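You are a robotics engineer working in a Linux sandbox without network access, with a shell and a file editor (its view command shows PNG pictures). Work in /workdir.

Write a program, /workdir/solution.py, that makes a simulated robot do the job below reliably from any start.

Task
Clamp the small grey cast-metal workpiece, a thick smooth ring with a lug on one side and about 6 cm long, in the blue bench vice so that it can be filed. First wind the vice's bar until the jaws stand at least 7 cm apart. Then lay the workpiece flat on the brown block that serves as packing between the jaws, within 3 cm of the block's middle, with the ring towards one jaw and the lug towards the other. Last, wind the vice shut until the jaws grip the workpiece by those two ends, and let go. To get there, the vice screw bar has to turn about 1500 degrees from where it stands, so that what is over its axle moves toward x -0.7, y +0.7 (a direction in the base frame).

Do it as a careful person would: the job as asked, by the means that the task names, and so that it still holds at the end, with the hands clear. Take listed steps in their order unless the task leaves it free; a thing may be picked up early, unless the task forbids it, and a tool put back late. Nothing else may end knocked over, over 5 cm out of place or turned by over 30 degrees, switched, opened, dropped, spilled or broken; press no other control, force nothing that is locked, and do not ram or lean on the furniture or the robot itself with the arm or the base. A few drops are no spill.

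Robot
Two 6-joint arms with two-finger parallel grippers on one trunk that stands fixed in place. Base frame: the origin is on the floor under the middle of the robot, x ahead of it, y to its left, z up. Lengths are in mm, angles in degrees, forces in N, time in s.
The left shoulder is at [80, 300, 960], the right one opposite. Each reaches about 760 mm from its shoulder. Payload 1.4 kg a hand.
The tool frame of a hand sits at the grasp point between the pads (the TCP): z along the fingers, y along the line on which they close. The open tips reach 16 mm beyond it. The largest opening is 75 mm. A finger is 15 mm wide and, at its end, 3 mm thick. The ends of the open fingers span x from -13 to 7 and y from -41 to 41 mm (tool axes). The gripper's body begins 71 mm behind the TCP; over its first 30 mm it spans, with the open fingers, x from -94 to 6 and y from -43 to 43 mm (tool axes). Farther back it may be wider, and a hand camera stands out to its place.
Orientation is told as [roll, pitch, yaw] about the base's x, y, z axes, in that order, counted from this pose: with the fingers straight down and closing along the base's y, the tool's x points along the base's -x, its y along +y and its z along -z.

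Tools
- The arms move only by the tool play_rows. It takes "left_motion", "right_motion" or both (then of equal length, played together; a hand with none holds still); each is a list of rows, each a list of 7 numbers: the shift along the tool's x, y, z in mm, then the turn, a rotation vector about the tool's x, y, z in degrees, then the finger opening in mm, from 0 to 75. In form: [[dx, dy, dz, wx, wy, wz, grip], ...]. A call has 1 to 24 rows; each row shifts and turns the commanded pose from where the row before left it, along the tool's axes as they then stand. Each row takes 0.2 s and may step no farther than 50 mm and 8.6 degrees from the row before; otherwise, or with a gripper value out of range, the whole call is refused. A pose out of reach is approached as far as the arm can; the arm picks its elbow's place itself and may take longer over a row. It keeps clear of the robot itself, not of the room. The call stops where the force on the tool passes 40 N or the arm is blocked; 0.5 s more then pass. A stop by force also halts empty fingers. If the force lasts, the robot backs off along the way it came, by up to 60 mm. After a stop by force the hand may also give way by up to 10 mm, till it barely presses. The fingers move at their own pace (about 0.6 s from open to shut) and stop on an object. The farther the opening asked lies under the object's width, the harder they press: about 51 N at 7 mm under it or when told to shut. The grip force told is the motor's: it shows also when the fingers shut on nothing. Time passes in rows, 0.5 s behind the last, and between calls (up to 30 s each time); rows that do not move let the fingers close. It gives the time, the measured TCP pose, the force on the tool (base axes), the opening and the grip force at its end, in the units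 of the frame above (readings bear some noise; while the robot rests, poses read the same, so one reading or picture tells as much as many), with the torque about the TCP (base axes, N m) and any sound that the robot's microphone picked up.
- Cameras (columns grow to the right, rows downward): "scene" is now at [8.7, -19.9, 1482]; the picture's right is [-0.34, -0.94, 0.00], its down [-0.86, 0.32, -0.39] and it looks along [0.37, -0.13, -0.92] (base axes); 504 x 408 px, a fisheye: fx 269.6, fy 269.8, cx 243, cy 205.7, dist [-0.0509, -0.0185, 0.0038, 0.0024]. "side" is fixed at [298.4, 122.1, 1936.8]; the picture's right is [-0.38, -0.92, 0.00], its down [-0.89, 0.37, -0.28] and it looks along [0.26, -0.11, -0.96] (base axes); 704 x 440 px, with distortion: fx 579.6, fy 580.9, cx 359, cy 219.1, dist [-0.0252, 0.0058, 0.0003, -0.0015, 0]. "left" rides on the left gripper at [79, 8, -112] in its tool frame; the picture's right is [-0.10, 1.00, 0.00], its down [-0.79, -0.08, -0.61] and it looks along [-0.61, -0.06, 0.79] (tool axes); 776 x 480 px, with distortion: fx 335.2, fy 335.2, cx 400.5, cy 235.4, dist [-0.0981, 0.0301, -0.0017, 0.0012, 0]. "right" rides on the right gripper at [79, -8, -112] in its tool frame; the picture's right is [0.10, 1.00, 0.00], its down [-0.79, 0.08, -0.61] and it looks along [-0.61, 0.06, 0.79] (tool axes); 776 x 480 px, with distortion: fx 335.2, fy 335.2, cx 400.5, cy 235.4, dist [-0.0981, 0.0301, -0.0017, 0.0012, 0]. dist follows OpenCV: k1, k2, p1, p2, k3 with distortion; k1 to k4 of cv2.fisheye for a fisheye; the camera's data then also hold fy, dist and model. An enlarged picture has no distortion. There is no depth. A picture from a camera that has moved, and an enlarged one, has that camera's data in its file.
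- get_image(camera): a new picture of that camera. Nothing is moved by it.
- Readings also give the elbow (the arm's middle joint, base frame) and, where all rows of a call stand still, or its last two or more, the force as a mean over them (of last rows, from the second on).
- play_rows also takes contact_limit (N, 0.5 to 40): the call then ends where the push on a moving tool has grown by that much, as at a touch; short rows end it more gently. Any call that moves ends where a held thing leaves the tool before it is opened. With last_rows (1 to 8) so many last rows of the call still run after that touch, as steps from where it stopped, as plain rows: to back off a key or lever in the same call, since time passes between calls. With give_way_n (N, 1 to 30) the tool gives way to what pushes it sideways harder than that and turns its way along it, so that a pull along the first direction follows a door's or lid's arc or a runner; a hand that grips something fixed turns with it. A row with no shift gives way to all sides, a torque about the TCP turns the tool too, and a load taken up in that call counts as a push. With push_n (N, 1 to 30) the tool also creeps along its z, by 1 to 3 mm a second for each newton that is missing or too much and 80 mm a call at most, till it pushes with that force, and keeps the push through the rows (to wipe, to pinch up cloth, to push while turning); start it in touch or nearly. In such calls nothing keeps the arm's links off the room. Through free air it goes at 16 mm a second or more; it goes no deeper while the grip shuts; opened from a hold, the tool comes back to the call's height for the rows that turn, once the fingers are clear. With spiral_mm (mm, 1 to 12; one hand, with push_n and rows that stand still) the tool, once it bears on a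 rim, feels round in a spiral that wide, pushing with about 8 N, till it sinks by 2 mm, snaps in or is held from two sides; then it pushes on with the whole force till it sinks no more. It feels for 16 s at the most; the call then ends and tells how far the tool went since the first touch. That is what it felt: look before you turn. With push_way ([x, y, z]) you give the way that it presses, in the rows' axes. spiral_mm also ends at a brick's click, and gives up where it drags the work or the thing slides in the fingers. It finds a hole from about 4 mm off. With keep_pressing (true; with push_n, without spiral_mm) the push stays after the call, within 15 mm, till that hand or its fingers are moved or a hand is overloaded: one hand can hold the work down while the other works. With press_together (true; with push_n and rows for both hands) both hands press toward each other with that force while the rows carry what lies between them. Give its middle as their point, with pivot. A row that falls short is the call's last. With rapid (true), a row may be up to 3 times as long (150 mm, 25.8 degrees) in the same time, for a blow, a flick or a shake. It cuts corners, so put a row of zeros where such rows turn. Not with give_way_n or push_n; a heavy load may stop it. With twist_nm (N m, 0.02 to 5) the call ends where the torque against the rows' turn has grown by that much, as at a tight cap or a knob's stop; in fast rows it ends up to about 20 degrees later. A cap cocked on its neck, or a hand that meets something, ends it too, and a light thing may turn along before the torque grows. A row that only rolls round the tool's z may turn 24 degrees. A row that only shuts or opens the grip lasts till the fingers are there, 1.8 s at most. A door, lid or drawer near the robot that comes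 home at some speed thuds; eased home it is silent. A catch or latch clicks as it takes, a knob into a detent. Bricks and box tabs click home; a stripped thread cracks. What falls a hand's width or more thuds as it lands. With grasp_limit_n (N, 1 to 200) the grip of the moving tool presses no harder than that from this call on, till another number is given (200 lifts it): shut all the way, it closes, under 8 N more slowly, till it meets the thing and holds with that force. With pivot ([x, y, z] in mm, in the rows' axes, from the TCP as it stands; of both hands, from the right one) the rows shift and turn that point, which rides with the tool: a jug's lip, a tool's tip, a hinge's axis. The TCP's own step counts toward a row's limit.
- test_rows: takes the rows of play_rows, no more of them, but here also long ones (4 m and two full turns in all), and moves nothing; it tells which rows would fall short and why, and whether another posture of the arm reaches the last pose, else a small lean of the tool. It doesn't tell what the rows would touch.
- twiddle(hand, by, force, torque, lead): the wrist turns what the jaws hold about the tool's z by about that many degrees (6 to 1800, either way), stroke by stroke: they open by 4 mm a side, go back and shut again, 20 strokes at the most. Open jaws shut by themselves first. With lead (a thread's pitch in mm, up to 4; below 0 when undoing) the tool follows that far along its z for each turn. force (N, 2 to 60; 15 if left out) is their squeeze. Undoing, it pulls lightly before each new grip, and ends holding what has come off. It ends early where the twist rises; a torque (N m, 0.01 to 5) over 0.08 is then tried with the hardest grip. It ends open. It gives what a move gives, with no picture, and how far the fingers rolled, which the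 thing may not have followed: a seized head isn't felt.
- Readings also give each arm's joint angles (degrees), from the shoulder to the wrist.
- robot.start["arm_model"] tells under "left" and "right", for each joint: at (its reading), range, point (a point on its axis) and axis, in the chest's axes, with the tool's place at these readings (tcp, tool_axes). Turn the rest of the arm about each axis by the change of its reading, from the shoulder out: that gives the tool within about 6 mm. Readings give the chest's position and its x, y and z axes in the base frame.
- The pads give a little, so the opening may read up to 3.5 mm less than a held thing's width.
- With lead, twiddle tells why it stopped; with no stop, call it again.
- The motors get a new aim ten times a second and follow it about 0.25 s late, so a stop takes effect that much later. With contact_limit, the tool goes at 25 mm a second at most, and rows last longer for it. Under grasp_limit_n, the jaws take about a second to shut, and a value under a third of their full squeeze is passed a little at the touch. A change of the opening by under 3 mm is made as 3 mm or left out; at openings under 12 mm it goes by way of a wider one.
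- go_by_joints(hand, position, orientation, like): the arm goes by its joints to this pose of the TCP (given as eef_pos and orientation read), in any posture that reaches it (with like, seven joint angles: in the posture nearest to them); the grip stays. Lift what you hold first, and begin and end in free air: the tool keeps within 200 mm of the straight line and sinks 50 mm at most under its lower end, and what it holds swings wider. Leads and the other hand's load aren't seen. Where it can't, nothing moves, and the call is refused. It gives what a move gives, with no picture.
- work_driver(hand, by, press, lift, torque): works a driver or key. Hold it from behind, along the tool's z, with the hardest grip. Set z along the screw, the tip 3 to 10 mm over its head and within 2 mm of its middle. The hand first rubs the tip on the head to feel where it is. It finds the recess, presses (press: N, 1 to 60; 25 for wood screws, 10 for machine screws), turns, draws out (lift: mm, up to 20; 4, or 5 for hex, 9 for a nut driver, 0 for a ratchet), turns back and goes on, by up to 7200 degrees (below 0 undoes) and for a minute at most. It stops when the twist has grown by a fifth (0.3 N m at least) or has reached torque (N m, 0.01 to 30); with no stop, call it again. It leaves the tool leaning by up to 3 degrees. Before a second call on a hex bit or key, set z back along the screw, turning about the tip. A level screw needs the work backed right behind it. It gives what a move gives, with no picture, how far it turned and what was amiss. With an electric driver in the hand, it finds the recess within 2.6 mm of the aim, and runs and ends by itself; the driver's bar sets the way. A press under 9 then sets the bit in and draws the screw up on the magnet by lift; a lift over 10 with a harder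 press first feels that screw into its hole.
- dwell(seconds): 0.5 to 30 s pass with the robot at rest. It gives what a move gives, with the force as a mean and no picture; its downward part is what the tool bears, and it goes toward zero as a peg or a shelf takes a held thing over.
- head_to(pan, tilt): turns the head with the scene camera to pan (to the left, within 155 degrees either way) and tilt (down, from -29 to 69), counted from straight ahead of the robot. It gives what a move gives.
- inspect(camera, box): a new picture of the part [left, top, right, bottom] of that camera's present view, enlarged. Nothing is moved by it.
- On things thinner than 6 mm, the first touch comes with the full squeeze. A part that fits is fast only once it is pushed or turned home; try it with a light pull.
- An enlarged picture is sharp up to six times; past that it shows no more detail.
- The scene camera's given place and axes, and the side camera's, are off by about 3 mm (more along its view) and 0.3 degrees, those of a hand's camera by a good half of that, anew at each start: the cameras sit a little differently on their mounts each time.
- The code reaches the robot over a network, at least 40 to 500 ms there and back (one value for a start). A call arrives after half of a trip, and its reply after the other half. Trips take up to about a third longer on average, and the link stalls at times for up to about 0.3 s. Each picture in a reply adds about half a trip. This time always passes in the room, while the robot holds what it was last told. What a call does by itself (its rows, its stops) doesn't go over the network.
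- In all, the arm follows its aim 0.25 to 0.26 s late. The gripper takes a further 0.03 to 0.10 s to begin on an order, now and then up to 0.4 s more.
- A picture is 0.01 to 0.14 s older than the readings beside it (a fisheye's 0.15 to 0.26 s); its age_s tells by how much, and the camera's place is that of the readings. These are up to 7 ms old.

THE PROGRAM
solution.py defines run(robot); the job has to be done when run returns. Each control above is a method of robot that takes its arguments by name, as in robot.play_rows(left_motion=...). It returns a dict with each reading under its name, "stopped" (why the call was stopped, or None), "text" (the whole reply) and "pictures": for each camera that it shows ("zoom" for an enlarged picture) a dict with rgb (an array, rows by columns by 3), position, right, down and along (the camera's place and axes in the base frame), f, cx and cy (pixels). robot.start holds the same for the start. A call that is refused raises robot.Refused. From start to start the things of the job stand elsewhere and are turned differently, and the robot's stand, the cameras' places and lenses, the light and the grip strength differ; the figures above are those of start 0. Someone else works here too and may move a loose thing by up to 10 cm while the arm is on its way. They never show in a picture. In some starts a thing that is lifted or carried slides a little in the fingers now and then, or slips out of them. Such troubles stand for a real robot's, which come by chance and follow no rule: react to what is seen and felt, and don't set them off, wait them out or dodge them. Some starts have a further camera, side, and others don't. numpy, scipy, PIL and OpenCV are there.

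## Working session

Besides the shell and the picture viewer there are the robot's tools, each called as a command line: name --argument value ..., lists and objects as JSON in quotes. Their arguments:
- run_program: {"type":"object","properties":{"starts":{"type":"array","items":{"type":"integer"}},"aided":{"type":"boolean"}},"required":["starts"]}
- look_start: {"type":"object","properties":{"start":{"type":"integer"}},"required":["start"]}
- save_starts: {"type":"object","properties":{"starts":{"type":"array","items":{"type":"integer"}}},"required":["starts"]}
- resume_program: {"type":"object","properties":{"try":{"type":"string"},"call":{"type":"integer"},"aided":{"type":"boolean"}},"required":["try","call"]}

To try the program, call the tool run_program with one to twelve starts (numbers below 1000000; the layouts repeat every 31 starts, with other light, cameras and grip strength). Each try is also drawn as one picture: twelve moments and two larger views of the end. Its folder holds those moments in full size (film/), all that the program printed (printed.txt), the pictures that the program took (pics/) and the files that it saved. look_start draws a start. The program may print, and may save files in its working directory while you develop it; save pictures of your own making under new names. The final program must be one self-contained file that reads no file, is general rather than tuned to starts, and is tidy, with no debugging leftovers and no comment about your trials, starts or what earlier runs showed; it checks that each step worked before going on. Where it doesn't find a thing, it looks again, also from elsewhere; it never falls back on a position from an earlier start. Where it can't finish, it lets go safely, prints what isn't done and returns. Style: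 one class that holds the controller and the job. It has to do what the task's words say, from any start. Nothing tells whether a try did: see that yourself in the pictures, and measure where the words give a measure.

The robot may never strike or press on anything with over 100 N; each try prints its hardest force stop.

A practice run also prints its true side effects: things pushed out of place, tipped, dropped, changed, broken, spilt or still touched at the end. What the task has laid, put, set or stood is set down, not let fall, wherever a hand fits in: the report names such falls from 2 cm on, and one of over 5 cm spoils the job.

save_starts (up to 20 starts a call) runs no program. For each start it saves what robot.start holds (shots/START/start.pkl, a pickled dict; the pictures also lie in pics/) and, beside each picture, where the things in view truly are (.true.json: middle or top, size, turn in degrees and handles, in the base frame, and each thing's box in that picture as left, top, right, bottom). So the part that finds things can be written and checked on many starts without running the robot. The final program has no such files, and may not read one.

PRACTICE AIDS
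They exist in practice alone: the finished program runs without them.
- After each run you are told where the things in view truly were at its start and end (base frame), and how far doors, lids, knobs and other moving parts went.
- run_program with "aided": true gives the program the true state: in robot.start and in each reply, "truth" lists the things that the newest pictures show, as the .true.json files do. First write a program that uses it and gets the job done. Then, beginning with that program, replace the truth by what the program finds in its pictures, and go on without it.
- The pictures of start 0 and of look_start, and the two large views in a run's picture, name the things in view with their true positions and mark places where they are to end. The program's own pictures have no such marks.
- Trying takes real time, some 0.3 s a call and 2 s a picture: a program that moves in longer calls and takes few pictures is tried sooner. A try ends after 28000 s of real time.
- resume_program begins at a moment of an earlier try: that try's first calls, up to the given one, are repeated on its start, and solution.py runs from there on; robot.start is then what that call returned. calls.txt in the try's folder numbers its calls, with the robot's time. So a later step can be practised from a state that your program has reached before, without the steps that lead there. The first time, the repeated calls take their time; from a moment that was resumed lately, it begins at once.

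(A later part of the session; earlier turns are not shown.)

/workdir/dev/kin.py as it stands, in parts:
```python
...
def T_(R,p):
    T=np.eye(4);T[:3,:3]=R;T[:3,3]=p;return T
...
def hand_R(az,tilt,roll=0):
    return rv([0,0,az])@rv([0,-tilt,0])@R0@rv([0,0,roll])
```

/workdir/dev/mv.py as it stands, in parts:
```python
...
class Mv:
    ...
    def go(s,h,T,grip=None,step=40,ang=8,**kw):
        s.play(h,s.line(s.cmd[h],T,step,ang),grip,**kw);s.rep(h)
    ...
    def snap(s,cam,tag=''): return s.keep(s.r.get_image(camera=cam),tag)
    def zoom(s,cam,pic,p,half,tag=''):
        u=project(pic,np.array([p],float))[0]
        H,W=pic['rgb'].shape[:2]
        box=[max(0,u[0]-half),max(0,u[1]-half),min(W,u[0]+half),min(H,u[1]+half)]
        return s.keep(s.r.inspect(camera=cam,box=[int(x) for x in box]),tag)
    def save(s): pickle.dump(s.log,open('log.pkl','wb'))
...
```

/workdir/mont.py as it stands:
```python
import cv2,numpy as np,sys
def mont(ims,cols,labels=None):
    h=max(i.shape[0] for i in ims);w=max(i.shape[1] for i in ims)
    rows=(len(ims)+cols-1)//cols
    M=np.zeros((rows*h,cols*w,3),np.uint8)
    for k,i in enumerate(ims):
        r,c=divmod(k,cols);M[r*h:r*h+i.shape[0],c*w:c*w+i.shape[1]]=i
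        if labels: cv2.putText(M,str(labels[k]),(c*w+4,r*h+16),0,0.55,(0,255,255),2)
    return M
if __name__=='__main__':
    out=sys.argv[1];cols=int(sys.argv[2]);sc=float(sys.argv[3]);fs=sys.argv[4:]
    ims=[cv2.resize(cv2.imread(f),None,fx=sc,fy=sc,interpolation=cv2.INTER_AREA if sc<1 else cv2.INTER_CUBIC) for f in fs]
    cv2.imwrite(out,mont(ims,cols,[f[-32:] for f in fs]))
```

run_program --starts '[1]'

```text
start 1: the program ran to its end; ended at 71 s after 56 calls; force stops 0; side effects: none; picture: runs/004_start1/film.png
truly, at the start (base frame, mm): vice screw bar middle [425.0, -70.0, 914.0], turned to 3000.0 degrees (shut 0.0, open 200.0); cast alloy bracket middle [577.0, 62.0, 877.0], turned 106.0 degrees; sanding block middle [522.0, -70.0, 945.0], turned -90.0 degrees; front wheel axle middle [580.0, 259.0, 878.0], turned 0.0 degrees; axle nut middle [580.0, 167.0, 878.0], turned 0.0 degrees; greasy drive sprocket middle [640.0, 260.0, 873.0], turned -90.0 degrees; vice jaw middle [500.0, -70.0, 938.0], slid to 50.0 (shut 0.0, open 80.0); kitchen scale tare button middle [794.0, 215.0, 887.0], slid to -0.0 (shut 0.0, open 2.0); red sorting tray middle [770.0, -470.0, 978.0], turned -90.0 degrees
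truly, at the end (base frame, mm): vice screw bar middle [425.0, -70.0, 914.0], turned to 3000.0 degrees (shut 0.0, open 200.0); cast alloy bracket middle [577.0, 62.0, 877.0], turned 106.0 degrees; sanding block middle [522.0, -70.0, 945.0], turned -90.0 degrees; axle nut middle [580.0, 167.0, 878.0], turned 0.0 degrees; front wheel axle middle [580.0, 259.0, 878.0], turned 0.0 degrees; vice jaw middle [500.0, -70.0, 938.0], slid to 50.0 (shut 0.0, open 80.0); greasy drive sprocket middle [640.0, 260.0, 873.0], turned -90.0 degrees; kitchen scale tare button middle [794.0, 215.0, 887.0], slid to -0.0 (shut 0.0, open 2.0); red sorting tray middle [770.0, -470.0, 978.0], turned -90.0 degrees; rusty exhaust hanger middle [880.0, 50.0, 885.0], turned -15.0 degrees; kitchen scale middle [880.0, 270.0, 877.0], turned -90.0 degrees
truly, parts that move: vice screw bar turns from 0 (shut) to 200 (open) degrees: 3000 at the start, 3000 to 3000 on the way, 3000 at the end; vice jaw slides from 0 (shut) to 80 (open) mm: 50 at the start, 50 to 50 on the way, 50 at the end; kitchen scale tare button slides from 0 (shut) to 2 (open) mm: -0 at the start, -0 to -0 on the way, -0 at the end
7] [-0.  -0.3 -0.1] F [-3.2, -1.1, -0.7] q [13.4, -7.6, 0.0, 105.4, -8.1, 83.6, -0.1] gap 75.0
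 right t 21.8 pos [ 518.2 -171.4 1204.6] err [-1.8 -1.4  4.6] [-0.  -0.3 -0.1] F [-0.9, -1.4, 0.5] q [13.4, -7.6, 0.0, 105.4, -8.1, 83.6, -0.1] gap 75.0
 right t 29.2 pos [ 518.4 -168.6 1204.1] err [-1.6  1.4  4.1] [-0.3 -0.3  0.1] F [1.9, 0.1, 3.3] q [5.9, -5.8, 0.0, 113.9, -18.3, 75.8, 89.6] gap 75.0
 right t 36.2 pos [ 522.3 -170.5 1193.5] err [ 2.3 -0.5 -6.5] [0.1 0.7 0. ] F [2.5, 0.3, 0.3] q [13.3, -6.6, 0.0, 106.3, -9.1, 83.3, 0.3] gap 75.0
 right t 39.5 pos [ 521.7 -171.  1199.2] err [ 1.7 -1.  -0.8] [ 0.1  0.5 -0.1] F [6.3, 2.0, 3.5] q [21.4, -7.3, 0.0, 115.8, -18.1, 91.5, -89.7] gap 75.0
 right t 46.5 pos [ 519.1 -169.7 1198. ] err [-0.9  0.3 -2. ] [-0.1 -0.  -0.1] F [0.3, 0.5, -0.9] q [13.7, -7.4, 0.0, 106.5, -9.1, 83.8, -0.2] gap 75.0
 right t 48.6 pos [ 449.8 -111.8 1079.6] err [-0.2 -1.8 -0.4] [ 0.3 -0.4  0. ] F [-4.7, -3.0, -4.6] q [30.3, 3.0, 0.0, 90.5, 37.9, 105.4, 13.4] gap 75.0
 right t 50.6 pos [371.7 -69.  984.3] err [1.7 1.  4.3] [0.1 0.1 0.2] F [1.4, 0.2, 3.5] q [53.5, -5.9, 0.0, 133.3, -5.9, 138.9, 24.9] gap 75.0
 right t 52.3 pos [371.2 -67.5 924. ] err [1.2 2.5 4. ] [ 0.5 -0.3  0.1] F [-0.3, -0.8, 3.7] q [53.8, 2.6, 0.0, 141.8, -23.4, 139.2, 25.0] gap 75.0
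 right t 55.2 pos [ 419.1 -199.4  959.4] err [-0.9  0.6 -0.6] [-0.2 -0.1 -0.4] F [-2.7, 1.8, 1.3] q [-1.4, -7.6, 0.0, 141.5, -13.7, 43.2, -23.2] gap 75.0
 right t 57.2 pos [ 419.8 -200.8 1079.6] err [-0.2 -0.8 -0.4] [ 0.2 -0.2 -0.2] F [-6.5, -1.0, -5.8] q [4.5, -4.0, 0.0, 95.6, 48.1, 56.8, -32.9] gap 75.0
 right t 59.2 pos [ 515.2  -79.8 1066.8] err [-6.8 -9.8  6.8] [ 1.5 -2.   2. ] F [-2.5, -0.5, -1.1] q [26.0, 48.6, 0.0, 16.2, 82.8, 91.5, 3.7] gap 75.0
 right t 62.0 pos [ 406.2 -312.1 1054.8] err [  6.2 -12.1  -5.2] [ 0.7 -1.2  1.7] F [2.9, 0.6, 2.6] q [-5.8, 0.5, 0.0, 89.3, 61.8, 76.0, -23.9] gap 75.0
 left t 63.4 pos [397.8 303.7 981.7] err [-0.5  0.7 -4.1] [-0.   0.7  0.1] F [-4.7, -1.1, -3.5] q [-0.4, 25.1, 0.0, 73.4, 81.8, 90.4, -0.3] gap 75.0
 left t 65.6 pos [533.6 107.7 980.3] err [-26.4  37.7   0.3] [0.7 3.9 4.1] F [-3.8, 3.2, -0.4] q [21.8, 57.8, 0.0, 17.7, 83.4, 89.6, 1.2] gap 75.0
 left t 67.3 pos [541.6 104.2 922.1] err [-28.4  39.2  -2.9] [0.7 4.1 4. ] F [12.6, -5.0, 3.0] q [21.9, 51.1, 0.0, 44.5, 63.5, 89.5, 1.2] gap 75.0
 left t 70.4 pos [492.7 123.1 987.5] err [-27.3  33.1  -2.5] [1.4 4.4 4.1] F [-5.3, -0.3, -3.6] q [15.3, 29.3, 0.0, 68.9, 58.2, 60.3, -43.0] gap 75.0
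```

```bash
cd /workdir; head -22 runs/004_start1/printed.txt | cut -c1-170; ls runs/004_start1 runs/004_start1/pics | grep -v json; python3 mont.py v/a.png 3 0.9 $(ls runs/004_start1/pics/*zoom.png | head -6)
```

```text
 right t 1.3 pos [ 396.8 -302.5  979.3] err [-0.1  0.  -5.1] [-0.   0.8  0. ] F [-2.5, -0.7, -3.3] q [-0.3, 25.3, 0.0, 73.9, 81.6, 90.2, -0.3] gap 75.0
still right t 2.4 pos [ 396.9 -302.7  979.4] err [ 0.  -0.2 -5. ] [-0.   0.7 -0. ] F [-0.9, -0.5, -1.1] q [-0.3, 25.3, 0.0, 73.9, 81.6, 90.2, -0.3] gap 75.0
still right t 3.5 pos [ 397.  -302.7  979.5] err [ 0.1 -0.2 -4.9] [-0.   0.7 -0. ] F [-1.0, -0.3, -1.2] q [-0.3, 25.3, 0.0, 73.9, 81.6, 90.2, -0.3] gap 75.0
still right t 4.5 pos [ 397.  -302.7  979.6] err [ 0.1 -0.2 -4.8] [-0.   0.7 -0. ] F [-0.5, -0.4, -2.6] q [-0.3, 25.2, 0.0, 73.9, 81.6, 90.2, -0.3] gap 75.0
 right t 5.5 pos [ 396.8 -302.3  981.5] err [-0.1  0.2 -4.9] [-0.   0.7 -0. ] F [-0.7, -0.6, -2.8] q [-0.2, 25.2, 0.0, 73.4, 82.1, 90.2, -0.3] gap 75.0
 right t 6.5 pos [ 396.9 -302.8  983.6] err [ 0.  -0.3 -4.8] [-0.   0.7 -0.1] F [-1.7, -1.7, -2.5] q [-0.3, 25.3, 0.0, 72.9, 82.5, 90.2, -0.4] gap 75.0
 right t 7.5 pos [ 397.  -302.5  986.7] err [ 0.1  0.  -3.7] [-0.   0.6  0. ] F [-2.2, -0.3, -1.0] q [-0.3, 25.3, 0.0, 72.2, 83.1, 90.2, -0.3] gap 75.0
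 right t 8.6 pos [ 396.3 -302.7  988.2] err [-0.6 -0.2 -4.2] [-0.   0.7 -0.1] F [-1.1, 0.0, -2.1] q [-0.3, 25.2, 0.0, 71.9, 83.6, 90.2, -0.4] gap 75.0
 right t 9.6 pos [ 396.6 -302.5  990.6] err [-0.3  0.  -3.8] [-0.   0.6  0. ] F [-1.1, -0.4, -2.2] q [-0.3, 25.3, 0.0, 71.3, 84.0, 90.2, -0.3] gap 75.0
 right t 10.6 pos [ 397.1 -302.4  993.8] err [ 0.2  0.1 -2.6] [-0.   0.4  0. ] F [-2.2, 0.4, -2.3] q [-0.3, 25.3, 0.0, 70.5, 84.6, 90.2, -0.4] gap 75.0
 right t 11.6 pos [ 397.4 -302.6  993.7] err [ 0.5 -0.1 -0.7] [-0.   0.2 -0.1] F [2.4, -1.0, 1.0] q [-0.3, 25.2, 0.0, 70.5, 84.5, 90.2, -0.4] gap 75.0
 right t 12.6 pos [ 397.4 -302.5  991.3] err [ 0.5  0.  -1.1] [-0.   0.3  0. ] F [5.9, -1.0, 2.4] q [-0.2, 25.2, 0.0, 71.2, 83.9, 90.2, -0.3] gap 75.0
 right t 13.7 pos [ 398.  -302.6  989.4] err [ 1.1 -0.1 -1. ] [-0.   0.2  0. ] F [4.8, -0.8, 3.0] q [-0.3, 25.2, 0.0, 71.5, 83.5, 90.2, -0.3] gap 75.0
 right t 14.7 pos [ 397.  -302.8  986.9] err [ 0.1 -0.3 -1.5] [-0.   0.5 -0.1] F [4.4, 0.1, 2.3] q [-0.3, 25.2, 0.0, 72.2, 83.1, 90.2, -0.4] gap 75.0
 right t 15.7 pos [ 397.7 -302.8  984.9] err [ 0.8 -0.3 -1.5] [-0.   0.4 -0.1] F [3.1, -0.6, 2.2] q [-0.3, 25.2, 0.0, 72.6, 82.6, 90.2, -0.4] gap 75.0
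 right t 16.7 pos [ 397.5 -303.   982.8] err [ 0.6 -0.5 -1.6] [-0.   0.5 -0.1] F [5.3, -0.4, 2.8] q [-0.3, 25.2, 0.0, 73.2, 82.1, 90.2, -0.4] gap 75.0
 right t 19.1 pos [ 450.9 -251.7 1148.5] err [ 0.9 -1.7 -1.5] [ 0.1  0.4 -0.5] F [3.9, 0.3, 4.5] q [1.5, -9.3, 0.0, 92.5, 38.4, 74.3, -9.2] gap 75.0
 right t 20.7 pos [ 518.3 -171.5 1204.7] err [-1.7 -1.5  4.7] [-0.  -0.3 -0.1] F [-3.2, -1.1, -0.7] q [13.4, -7.6, 0.0, 105.4, -8.1, 83.6, -0.1] gap 75.0
 right t 21.8 pos [ 518.2 -171.4 1204.6] err [-1.8 -1.4  4.6] [-0.  -0.3 -0.1] F [-0.9, -1.4, 0.5] q [13.4, -7.6, 0.0, 105.4, -8.1, 83.6, -0.1] gap 75.0
 right t 29.2 pos [ 518.4 -168.6 1204.1] err [-1.6  1.4  4.1] [-0.3 -0.3  0.1] F [1.9, 0.1, 3.3] q [5.9, -5.8, 0.0, 113.9, -18.3, 75.8, 89.6] gap 75.0
 right t 36.2 pos [ 522.3 -170.5 1193.5] err [ 2.3 -0.5 -6.5] [0.1 0.7 0. ] F [2.5, 0.3, 0.3] q [13.3, -6.6, 0.0, 106.3, -9.1, 83.3, 0.3] gap 75.0
 right t 39.5 pos [ 521.7 -171.  1199.2] err [ 1.7 -1.  -0.8] [ 0.1  0.5 -0.1] F [6.3, 2.0, 3.5] q [21.4, -7.3, 0.0, 115.8, -18.1, 91.5, -89.7] gap 75.0
runs/004_start1:
calls.txt
film
film.png
log.pkl
pics
printed.txt
solution.py

runs/004_start1/pics:
000_left.png
000_right.png
000_scene.png
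000_side.png
024_zoom.png
026_zoom.png
027_right.png
031_zoom.png
034_zoom.png
039_zoom.png
042_zoom.png
047_right.png
049_right.png
052_right.png
054_right.png
058_right.png
063_left.png
065_left.png
066_zoom.png
068_left.png
```

View /workdir/v/a.png

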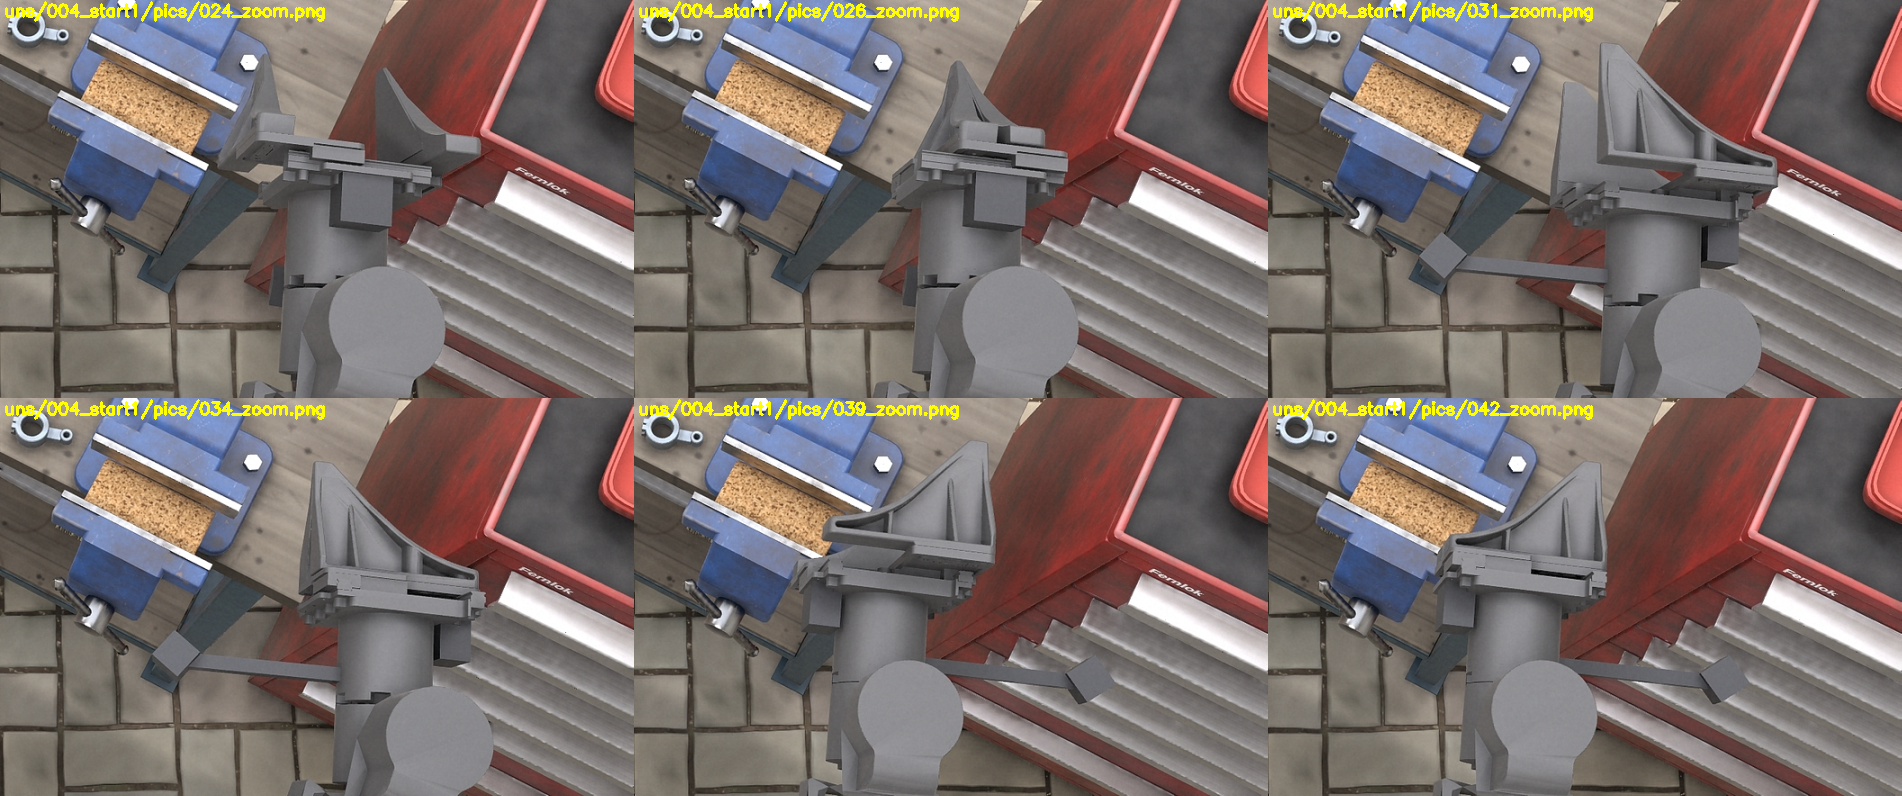

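```bash
cd /workdir; python3 mont.py v/a.png 3 0.85 runs/004_start1/pics/{047_right,049_right,052_right,054_right,058_right,063_left,065_left,066_zoom,068_left}.png
```

```text
(no output)
```

View /workdir/v/a.png

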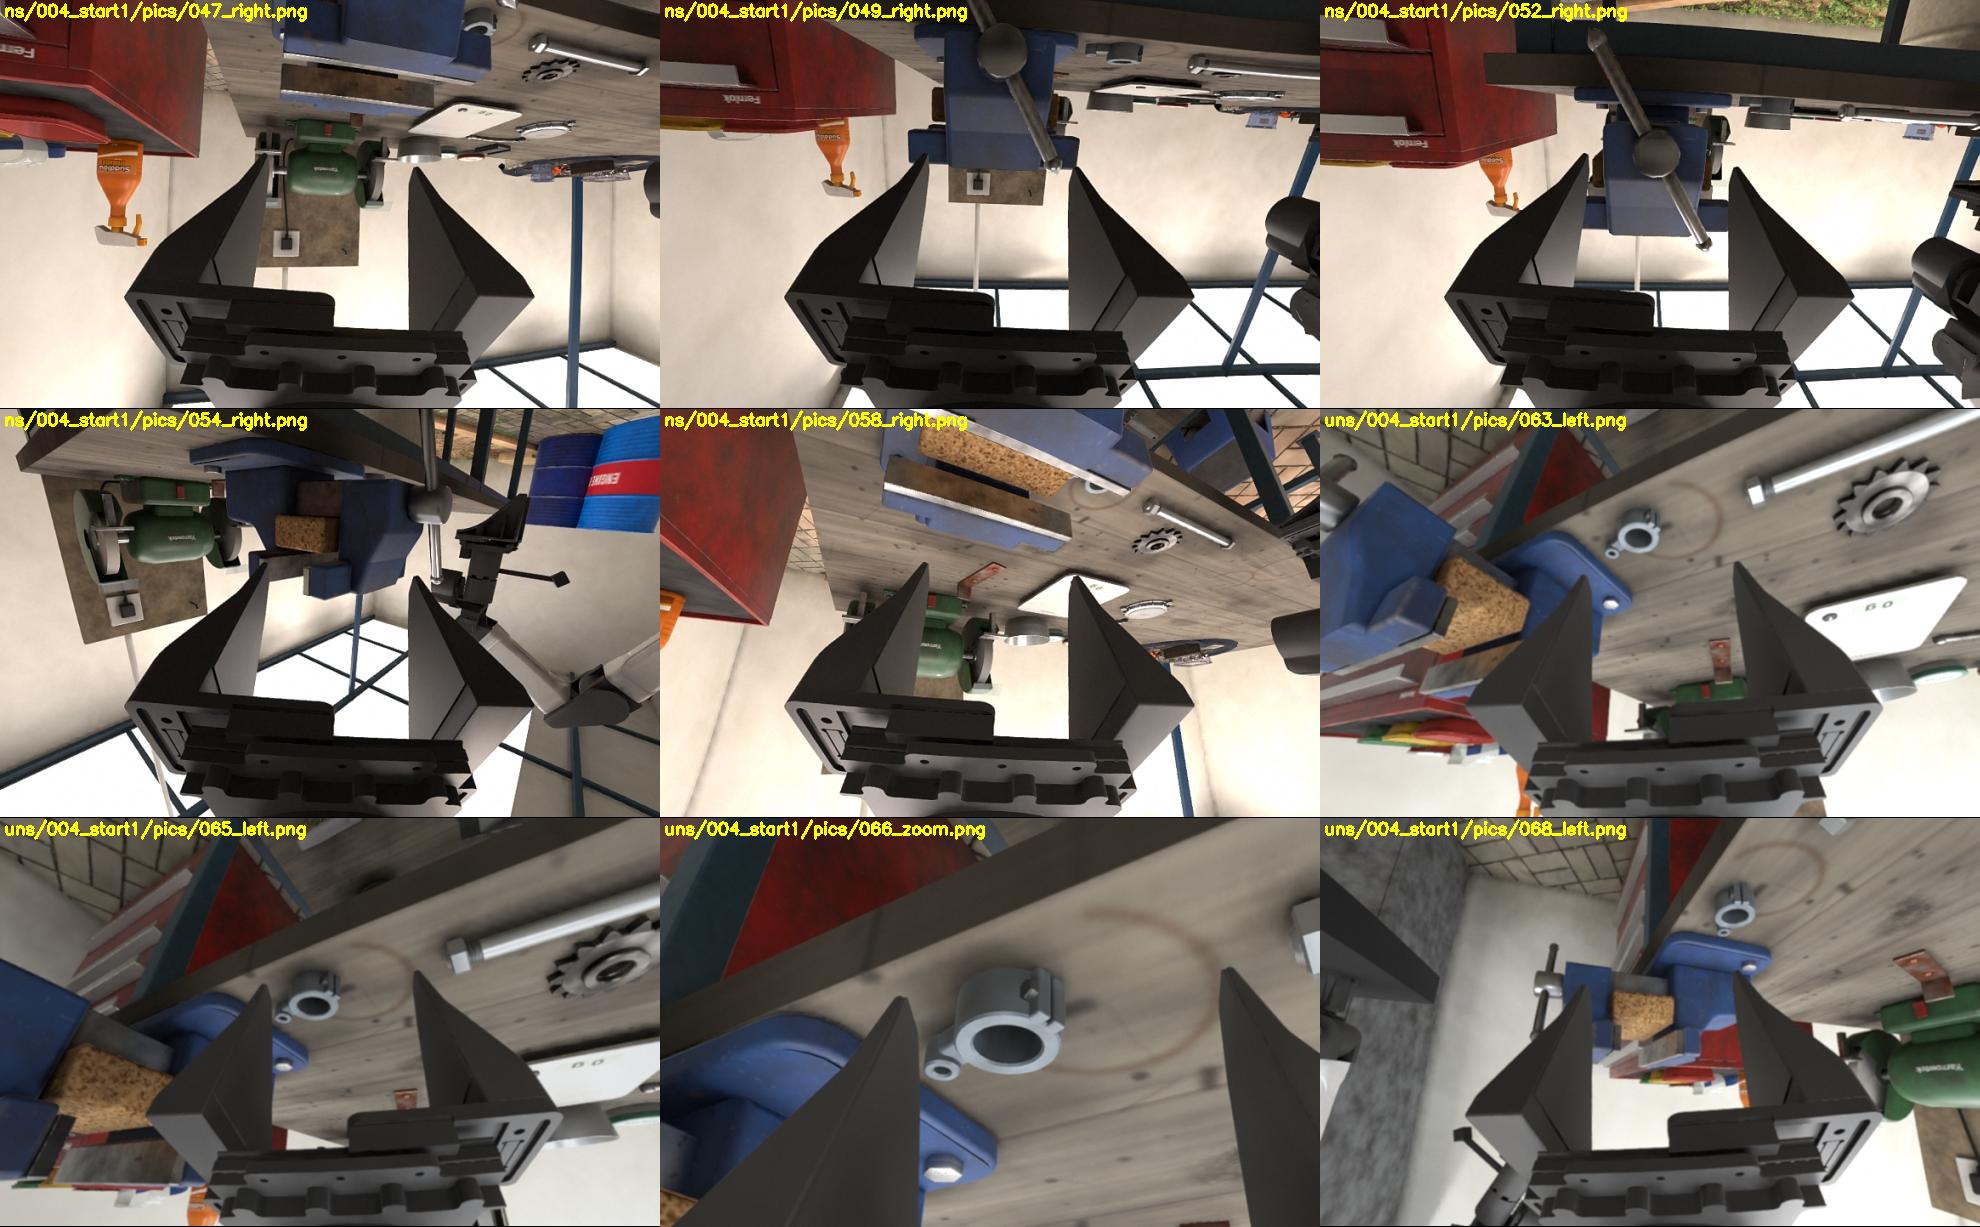

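```bash
cd /workdir; cat > dev/e2.py <<'E'
def run(robot):
    m=Mv(robot);side=robot.start['pictures']['side']
    T={t['name']:t for t in robot.start['truth']}
    blk=np.array(T['sanding block']['centre']);a=-np.array(T['vice screw bar']['axis']);a/=np.linalg.norm(a);az=np.degrees(np.arctan2(a[1],a[0]))
    wp=np.array(T['cast alloy bracket']['centre'])
    c=blk+a*5-[0,0,20]
    m.last=robot.head_to(pan=float(np.degrees(np.arctan2(c[1],c[0]))),tilt=float(np.degrees(np.arctan2(1480-c[2],np.hypot(*c[:2])))))
    p=m.snap('scene','scene')
    m.zoom('scene',p,c,55,'vice');m.zoom('scene',p,wp,34,'wp')
    m.zoom('side',side,c,85,'vice');m.zoom('side',side,wp,37,'wp')
    if abs(blk[0]-522)<2 and abs(blk[1]+70)<2:
        h='right'
        P=m.cmd[h].copy();P[2,3]+=100;m.go(h,P)
        m.go(h,T_(hand_R(75,45),[450,-220,1000]));p=m.snap(h,'prof');m.zoom(h,p,[480,-70,940],150,'profz')
        m.go(h,T_(hand_R(75,50),[435,-190,930]));p=m.snap(h,'prof');m.zoom(h,p,[440,-70,930],150,'profz')
        m.go(h,T_(hand_R(20,50),[350,-150,930]))
        m.go(h,T_(hand_R(0,55),[370,-70,930]));p=m.snap(h,'front');m.zoom(h,p,[440,-70,930],170,'frontz')
        h='left'
        P=m.cmd[h].copy();P[2,3]+=100;m.go(h,P)
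        m.go(h,T_(hand_R(-90,30),[500,130,1000]));p=m.snap(h,'prof');m.zoom(h,p,[530,-70,930],150,'profz')
        m.go(h,T_(hand_R(-50,35),[555,90,950]))
        m.go(h,T_(hand_R(-50,40),[570,70,915]));p=m.snap(h,'wp');m.zoom(h,p,wp,90,'wpz')
        m.go(h,T_(hand_R(-10,40),[555,70,915]));p=m.snap(h,'wp');m.zoom(h,p,wp,90,'wpz')
    m.save()
E
cat dev/kin.py dev/mv.py dev/e2.py > solution.py
```

```text
(no output)
```

run_program --starts '[32,0,2,5,13,17]' --aided true

```text
start 32: the program ran to its end; ended at 20 s after 28 calls; force stops 0; side effects: none; picture: runs/005_start32/film.png
truly, at the start (base frame, mm): vice screw bar middle [425.0, -70.0, 914.0], turned to 3000.0 degrees (shut 0.0, open 200.0); cast alloy bracket middle [577.0, 62.0, 877.0], turned 106.0 degrees; sanding block middle [522.0, -70.0, 945.0], turned -90.0 degrees; front wheel axle middle [580.0, 259.0, 878.0], turned 0.0 degrees; axle nut middle [580.0, 167.0, 878.0], turned 0.0 degrees; greasy drive sprocket middle [640.0, 260.0, 873.0], turned -90.0 degrees; vice jaw middle [500.0, -70.0, 938.0], slid to 50.0 (shut 0.0, open 80.0); kitchen scale tare button middle [794.0, 215.0, 887.0], slid to -0.0 (shut 0.0, open 2.0); red sorting tray middle [770.0, -470.0, 978.0], turned -90.0 degrees
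truly, at the end (base frame, mm): vice screw bar middle [425.0, -70.0, 914.0], turned to 3000.0 degrees (shut 0.0, open 200.0); cast alloy bracket middle [577.0, 62.0, 877.0], turned 106.0 degrees; sanding block middle [522.0, -70.0, 945.0], turned -90.0 degrees; axle nut middle [580.0, 167.0, 878.0], turned 0.0 degrees; vice jaw middle [500.0, -70.0, 938.0], slid to 50.0 (shut 0.0, open 80.0); front wheel axle middle [580.0, 259.0, 878.0], turned 0.0 degrees; greasy drive sprocket middle [640.0, 260.0, 873.0], turned -90.0 degrees; kitchen scale tare button middle [794.0, 215.0, 887.0], slid to -0.0 (shut 0.0, open 2.0); rusty exhaust hanger middle [880.0, 50.0, 885.0], turned -15.0 degrees; kitchen scale middle [880.0, 270.0, 877.0], turned -90.0 degrees; bench grinder switch middle [995.0, -20.0, 896.0], turned to -7.0 degrees (shut -7.0, open 7.0)
truly, parts that move: vice screw bar turns from 0 (shut) to 200 (open) degrees: 3000 at the start, 3000 to 3000 on the way, 3000 at the end; vice jaw slides from 0 (shut) to 80 (open) mm: 50 at the start, 50 to 50 on the way, 50 at the end; kitchen scale tare button slides from 0 (shut) to 2 (open) mm: -0 at the start, -0 to -0 on the way, -0 at the end; bench grinder switch turns from -7 (shut) to 7 (open) degrees: -7 at the start, -7 to -7 on the way, -7 at the end
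 right t 3.1 pos [ 395.6 -302.2  979.2] err [-1.5  0.2 -5.4] [-0.   0.9  0. ] F [-3.0, 0.0, -3.3] q [-0.2, 25.0, 0.0, 74.3, 81.6, 90.2, -0.3] gap 74.9
 right t 5.9 pos [ 448.9 -219.6 1000.6] err [-1.1  0.4  0.6] [-0.3 -0.2 -0.3] F [3.4, 1.3, 1.0] q [-0.4, 16.5, 0.0, 85.4, 63.5, 47.2, -69.5] gap 74.9
 right t 7.1 pos [ 437.  -194.2  925.5] err [ 2.  -4.2 -4.5] [-0.7  0.4 -0.1] F [5.8, -1.6, 0.4] q [2.0, 15.0, 0.0, 106.5, 39.8, 43.6, -64.8] gap 74.9
 right t 9.2 pos [ 352.8 -149.5  930.3] err [2.8 0.5 0.3] [-0.1 -0.2  0.2] F [3.2, 0.3, 0.4] q [30.4, -17.6, 0.0, 143.0, 5.0, 97.9, 6.5] gap 74.9
 right t 10.4 pos [368.7 -71.8 930.1] err [-1.3 -1.8  0.1] [-0.   0.1  0.3] F [-2.9, -6.2, -1.7] q [49.0, 0.7, 0.0, 128.5, 7.6, 127.9, 33.2] gap 74.9
 left t 11.7 pos [396.7 297.4 978.5] err [-1.6 -0.5 -6.4] [0.  0.9 0. ] F [-0.2, 0.0, -2.8] q [0.3, 25.2, 0.0, 74.2, 81.4, 89.6, -0.3] gap 74.9
 left t 14.7 pos [ 499.4  133.1 1002.1] err [-0.6  3.1  2.1] [ 0.3 -1.1  0.8] F [-9.7, 1.2, -3.3] q [15.8, 44.3, 0.0, 38.1, 87.3, 62.0, -71.1] gap 74.9
 left t 16.8 pos [556.1  91.  950.6] err [1.1 1.  0.6] [-0.2 -0.1 -0.1] F [6.4, -1.0, 2.8] q [19.6, 41.7, 0.0, 58.0, 49.0, 72.9, -25.6] gap 74.9
 left t 17.8 pos [572.6  73.8 924.2] err [2.6 3.8 9.2] [ 0.2 -1.1  0.1] F [-1.4, 1.1, 1.5] q [20.3, 42.0, 0.0, 65.8, 35.1, 72.0, -23.8] gap 74.9
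 left t 19.7 pos [558.   70.5 910.2] err [ 3.   0.5 -4.8] [-0.2  0.  -0.3] F [5.6, -2.5, 0.8] q [26.8, 38.1, 0.0, 75.7, 27.3, 100.3, 13.0] gap 74.9

start 0: the program ran to its end; ended at 3 s after 6 calls; force stops 0; side effects: none; picture: runs/005_start0/film.png
truly, at the start (base frame, mm): vice screw bar middle [562.0, -32.0, 914.0], turned to 3000.0 degrees (shut 0.0, open 200.0); cast alloy bracket middle [704.0, 238.0, 877.0], turned 139.0 degrees; sanding block middle [631.0, 37.0, 945.0], turned -45.0 degrees; front wheel axle middle [439.0, 310.0, 878.0], turned 45.0 degrees; greasy drive sprocket middle [481.0, 354.0, 873.0], turned -45.0 degrees; axle nut middle [504.0, 245.0, 878.0], turned 45.0 degrees; kitchen scale tare button middle [622.0, 431.0, 887.0], slid to -0.0 (shut 0.0, open 2.0); vice jaw middle [615.0, 21.0, 938.0], slid to 50.0 (shut 0.0, open 80.0); kitchen scale middle [643.0, 530.0, 877.0], turned -45.0 degrees; round engine cover middle [466.0, 697.0, 877.0], turned -25.0 degrees
truly, at the end (base frame, mm): vice screw bar middle [562.0, -32.0, 914.0], turned to 3000.0 degrees (shut 0.0, open 200.0); cast alloy bracket middle [704.0, 238.0, 877.0], turned 139.0 degrees; sanding block middle [631.0, 37.0, 945.0], turned -45.0 degrees; front wheel axle middle [439.0, 310.0, 878.0], turned 45.0 degrees; greasy drive sprocket middle [481.0, 354.0, 873.0], turned -45.0 degrees; axle nut middle [504.0, 245.0, 878.0], turned 45.0 degrees; kitchen scale tare button middle [622.0, 431.0, 887.0], slid to -0.0 (shut 0.0, open 2.0); vice jaw middle [615.0, 21.0, 938.0], slid to 50.0 (shut 0.0, open 80.0); kitchen scale middle [643.0, 530.0, 877.0], turned -45.0 degrees; round engine cover middle [466.0, 697.0, 877.0],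 turned -25.0 degrees
truly, parts that move: vice screw bar turns from 0 (shut) to 200 (open) degrees: 3000 at the start, 3000 to 3000 on the way, 3000 at the end; kitchen scale tare button slides from 0 (shut) to 2 (open) mm: -0 at the start, -0 to -0 on the way, -0 at the end; vice jaw slides from 0 (shut) to 80 (open) mm: 50 at the start, 50 to 50 on the way, 50 at the end

start 2: the program ran to its end; ended at 2 s after 6 calls; force stops 0; side effects: none; picture: runs/005_start2/film.png
truly, at the start (base frame, mm): vice screw bar middle [392.0, 4.0, 914.0], turned to 3000.0 degrees (shut 0.0, open 200.0); cast alloy bracket middle [654.0, -133.0, 877.0], turned -100.0 degrees; sanding block middle [461.0, -65.0, 945.0], turned -135.0 degrees; red sorting tray middle [354.0, -523.0, 978.0], turned -135.0 degrees; vice jaw middle [445.0, -49.0, 938.0], slid to 50.0 (shut 0.0, open 80.0); yellow sorting tray middle [258.0, -619.0, 978.0], turned -131.0 degrees; axle nut middle [670.0, 62.0, 878.0], turned -45.0 degrees; front wheel axle middle [735.0, 127.0, 878.0], turned -45.0 degrees; degreaser spray bottle middle [502.0, -658.0, 1072.0], turned -135.0 degrees; rusty exhaust hanger middle [799.0, -233.0, 885.0], turned -60.0 degrees; top tool cabinet drawer middle [203.0, -670.0, 863.0], slid to 0.0 (shut 0.0, open 375.0); greasy drive sprocket middle [778.0, 85.0, 873.0], turned -135.0 degrees; bench grinder switch middle [831.0, -364.0, 896.0], turned to -7.0 degrees (shut -7.0, open 7.0); second tool cabinet drawer middle [203.0, -670.0, 755.0], slid to 0.0 (shut 0.0, open 375.0); degreaser spray bottle trigger middle [524.0, -636.0, 1140.0], turned to -0.0 degrees (shut 0.0, open 20.0)
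truly, at the end (base frame, mm): vice screw bar middle [392.0, 4.0, 914.0], turned to 3000.0 degrees (shut 0.0, open 200.0); cast alloy bracket middle [654.0, -133.0, 877.0], turned -100.0 degrees; sanding block middle [461.0, -65.0, 945.0], turned -135.0 degrees; red sorting tray middle [354.0, -523.0, 978.0], turned -135.0 degrees; vice jaw middle [445.0, -49.0, 938.0], slid to 50.0 (shut 0.0, open 80.0); yellow sorting tray middle [258.0, -619.0, 978.0], turned -131.0 degrees; axle nut middle [670.0, 62.0, 878.0], turned -45.0 degrees; front wheel axle middle [735.0, 127.0, 878.0], turned -45.0 degrees; degreaser spray bottle middle [502.0, -658.0, 1072.0], turned -135.0 degrees; rusty exhaust hanger middle [799.0, -233.0, 885.0], turned -60.0 degrees; top tool cabinet drawer middle [203.0, -670.0, 863.0], slid to 0.0 (shut 0.0, open 375.0); greasy drive sprocket middle [778.0, 85.0, 873.0], turned -135.0 degrees; bench grinder switch middle [831.0, -364.0, 896.0], turned to -7.0 degrees (shut -7.0, open 7.0); second tool cabinet drawer middle [203.0, -670.0, 755.0], slid to 0.0 (shut 0.0, open 375.0); degreaser spray bottle trigger middle [524.0, -636.0, 1140.0], turned to -0.0 degrees (shut 0.0, open 20.0)
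truly, parts that move: vice screw bar turns from 0 (shut) to 200 (open) degrees: 3000 at the start, 3000 to 3000 on the way, 3000 at the end; vice jaw slides from 0 (shut) to 80 (open) mm: 50 at the start, 50 to 50 on the way, 50 at the end; top tool cabinet drawer slides from 0 (shut) to 375 (open) mm: 0 at the start, 0 to 0 on the way, 0 at the end; bench grinder switch turns from -7 (shut) to 7 (open) degrees: -7 at the start, -7 to -7 on the way, -7 at the end; second tool cabinet drawer slides from 0 (shut) to 375 (open) mm: 0 at the start, 0 to 0 on the way, 0 at the end; degreaser spray bottle trigger turns from 0 (shut) to 20 (open) degrees: -0 at the start, -0 to -0 on the way, -0 at the end

start 5: the program ran to its end; ended at 4 s after 6 calls; force stops 0; side effects: none; picture: runs/005_start5/film.png
truly, at the start (base frame, mm): vice screw bar middle [525.0, -70.0, 914.0], turned to 3000.0 degrees (shut 0.0, open 200.0); cast alloy bracket middle [818.0, 130.0, 877.0], turned 62.0 degrees; sanding block middle [622.0, -70.0, 945.0], turned -90.0 degrees; front wheel axle middle [680.0, 259.0, 878.0], turned 0.0 degrees; vice jaw middle [600.0, -70.0, 938.0], slid to 50.0 (shut 0.0, open 80.0); axle nut middle [680.0, 167.0, 878.0], turned 0.0 degrees; greasy drive sprocket middle [740.0, 260.0, 873.0], turned -90.0 degrees
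truly, at the end (base frame, mm): vice screw bar middle [525.0, -70.0, 914.0], turned to 3000.0 degrees (shut 0.0, open 200.0); cast alloy bracket middle [818.0, 130.0, 877.0], turned 62.0 degrees; sanding block middle [622.0, -70.0, 945.0], turned -90.0 degrees; front wheel axle middle [680.0, 259.0, 878.0], turned 0.0 degrees; vice jaw middle [600.0, -70.0, 938.0], slid to 50.0 (shut 0.0, open 80.0); axle nut middle [680.0, 167.0, 878.0], turned 0.0 degrees; greasy drive sprocket middle [740.0, 260.0, 873.0], turned -90.0 degrees
truly, parts that move: vice screw bar turns from 0 (shut) to 200 (open) degrees: 3000 at the start, 3000 to 3000 on the way, 3000 at the end; vice jaw slides from 0 (shut) to 80 (open) mm: 50 at the start, 50 to 50 on the way, 50 at the end

start 13: the program ran to its end; ended at 2 s after 6 calls; force stops 0; side effects: none; picture: runs/005_start13/film.png
truly, at the start (base frame, mm): vice screw bar middle [421.0, 251.0, 914.0], turned to 3000.0 degrees (shut 0.0, open 200.0); cast alloy bracket middle [477.0, 557.0, 877.0], turned 104.0 degrees; sanding block middle [489.0, 320.0, 945.0], turned -45.0 degrees; front wheel axle middle [298.0, 593.0, 878.0], turned 45.0 degrees; axle nut middle [363.0, 528.0, 878.0], turned 45.0 degrees; greasy drive sprocket middle [339.0, 636.0, 873.0], turned -45.0 degrees; kitchen scale tare button middle [480.0, 713.0, 887.0], slid to -0.0 (shut 0.0, open 2.0); vice jaw middle [473.0, 304.0, 938.0], slid to 50.0 (shut 0.0, open 80.0); left steel cupboard door middle [298.0, -705.0, 920.0], turned to 0.0 degrees (shut 0.0, open 105.0); kitchen scale middle [502.0, 813.0, 877.0], turned -45.0 degrees
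truly, at the end (base frame, mm): vice screw bar middle [421.0, 251.0, 914.0], turned to 3000.0 degrees (shut 0.0, open 200.0); cast alloy bracket middle [477.0, 557.0, 877.0], turned 104.0 degrees; sanding block middle [489.0, 320.0, 945.0], turned -45.0 degrees; front wheel axle middle [298.0, 593.0, 878.0], turned 45.0 degrees; axle nut middle [363.0, 528.0, 878.0], turned 45.0 degrees; greasy drive sprocket middle [339.0, 636.0, 873.0], turned -45.0 degrees; kitchen scale tare button middle [480.0, 713.0, 887.0], slid to -0.0 (shut 0.0, open 2.0); vice jaw middle [473.0, 304.0, 938.0], slid to 50.0 (shut 0.0, open 80.0); left steel cupboard door middle [298.0, -705.0, 920.0], turned to 0.0 degrees (shut 0.0, open 105.0); kitchen scale middle [502.0, 813.0, 877.0], turned -45.0 degrees
truly, parts that move: vice screw bar turns from 0 (shut) to 200 (open) degrees: 3000 at the start, 3000 to 3000 on the way, 3000 at the end; kitchen scale tare button slides from 0 (shut) to 2 (open) mm: -0 at the start, -0 to -0 on the way, -0 at the end; vice jaw slides from 0 (shut) to 80 (open) mm: 50 at the start, 50 to 50 on the way, 50 at the end; left steel cupboard door turns from 0 (shut) to 105 (open) degrees: 0 at the start, 0 to 0 on the way, 0 at the end

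start 17: the program ran to its end; ended at 5 s after 6 calls; force stops 0; side effects: none; picture: runs/005_start17/film.png
truly, at the start (base frame, mm): vice screw bar middle [633.0, -103.0, 914.0], turned to 3000.0 degrees (shut 0.0, open 200.0); cast alloy bracket middle [755.0, 211.0, 877.0], turned -7.0 degrees; sanding block middle [701.0, -34.0, 945.0], turned -45.0 degrees; front wheel axle middle [510.0, 240.0, 878.0], turned 45.0 degrees; greasy drive sprocket middle [552.0, 283.0, 873.0], turned -45.0 degrees; axle nut middle [575.0, 175.0, 878.0], turned 45.0 degrees; kitchen scale tare button middle [692.0, 360.0, 887.0], slid to -0.0 (shut 0.0, open 2.0); kitchen scale middle [714.0, 460.0, 877.0], turned -45.0 degrees; round engine cover middle [536.0, 627.0, 877.0], turned -25.0 degrees; vice jaw middle [686.0, -50.0, 938.0], slid to 50.0 (shut 0.0, open 80.0)
truly, at the end (base frame, mm): vice screw bar middle [633.0, -103.0, 914.0], turned to 3000.0 degrees (shut 0.0, open 200.0); cast alloy bracket middle [755.0, 211.0, 877.0], turned -7.0 degrees; sanding block middle [701.0, -34.0, 945.0], turned -45.0 degrees; front wheel axle middle [510.0, 240.0, 878.0], turned 45.0 degrees; greasy drive sprocket middle [552.0, 283.0, 873.0], turned -45.0 degrees; axle nut middle [575.0, 175.0, 878.0], turned 45.0 degrees; kitchen scale tare button middle [692.0, 360.0, 887.0], slid to -0.0 (shut 0.0, open 2.0); kitchen scale middle [714.0, 460.0, 877.0], turned -45.0 degrees; round engine cover middle [536.0, 627.0, 877.0], turned -25.0 degrees; vice jaw middle [686.0, -50.0, 938.0], slid to 50.0 (shut 0.0, open 80.0)
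truly, parts that move: vice screw bar turns from 0 (shut) to 200 (open) degrees: 3000 at the start, 3000 to 3000 on the way, 3000 at the end; kitchen scale tare button slides from 0 (shut) to 2 (open) mm: -0 at the start, -0 to -0 on the way, -0 at the end; vice jaw slides from 0 (shut) to 80 (open) mm: 50 at the start, 50 to 50 on the way, 50 at the end
```

```bash
cd /workdir; python3 - <<'E'
import pickle,cv2,numpy as np
from mont import mont
L=pickle.load(open('runs/005_start32/log.pkl','rb'))
ims=[np.ascontiguousarray(e['pic']['rgb'][::-1,::-1,::-1]) for e in L if e['tag'].endswith('z')]
ims=[(255*(i/255.)**0.7).astype(np.uint8) for i in ims]
cv2.imwrite('v/a.png',mont(ims,3))
E
```

```text
(no output)
```

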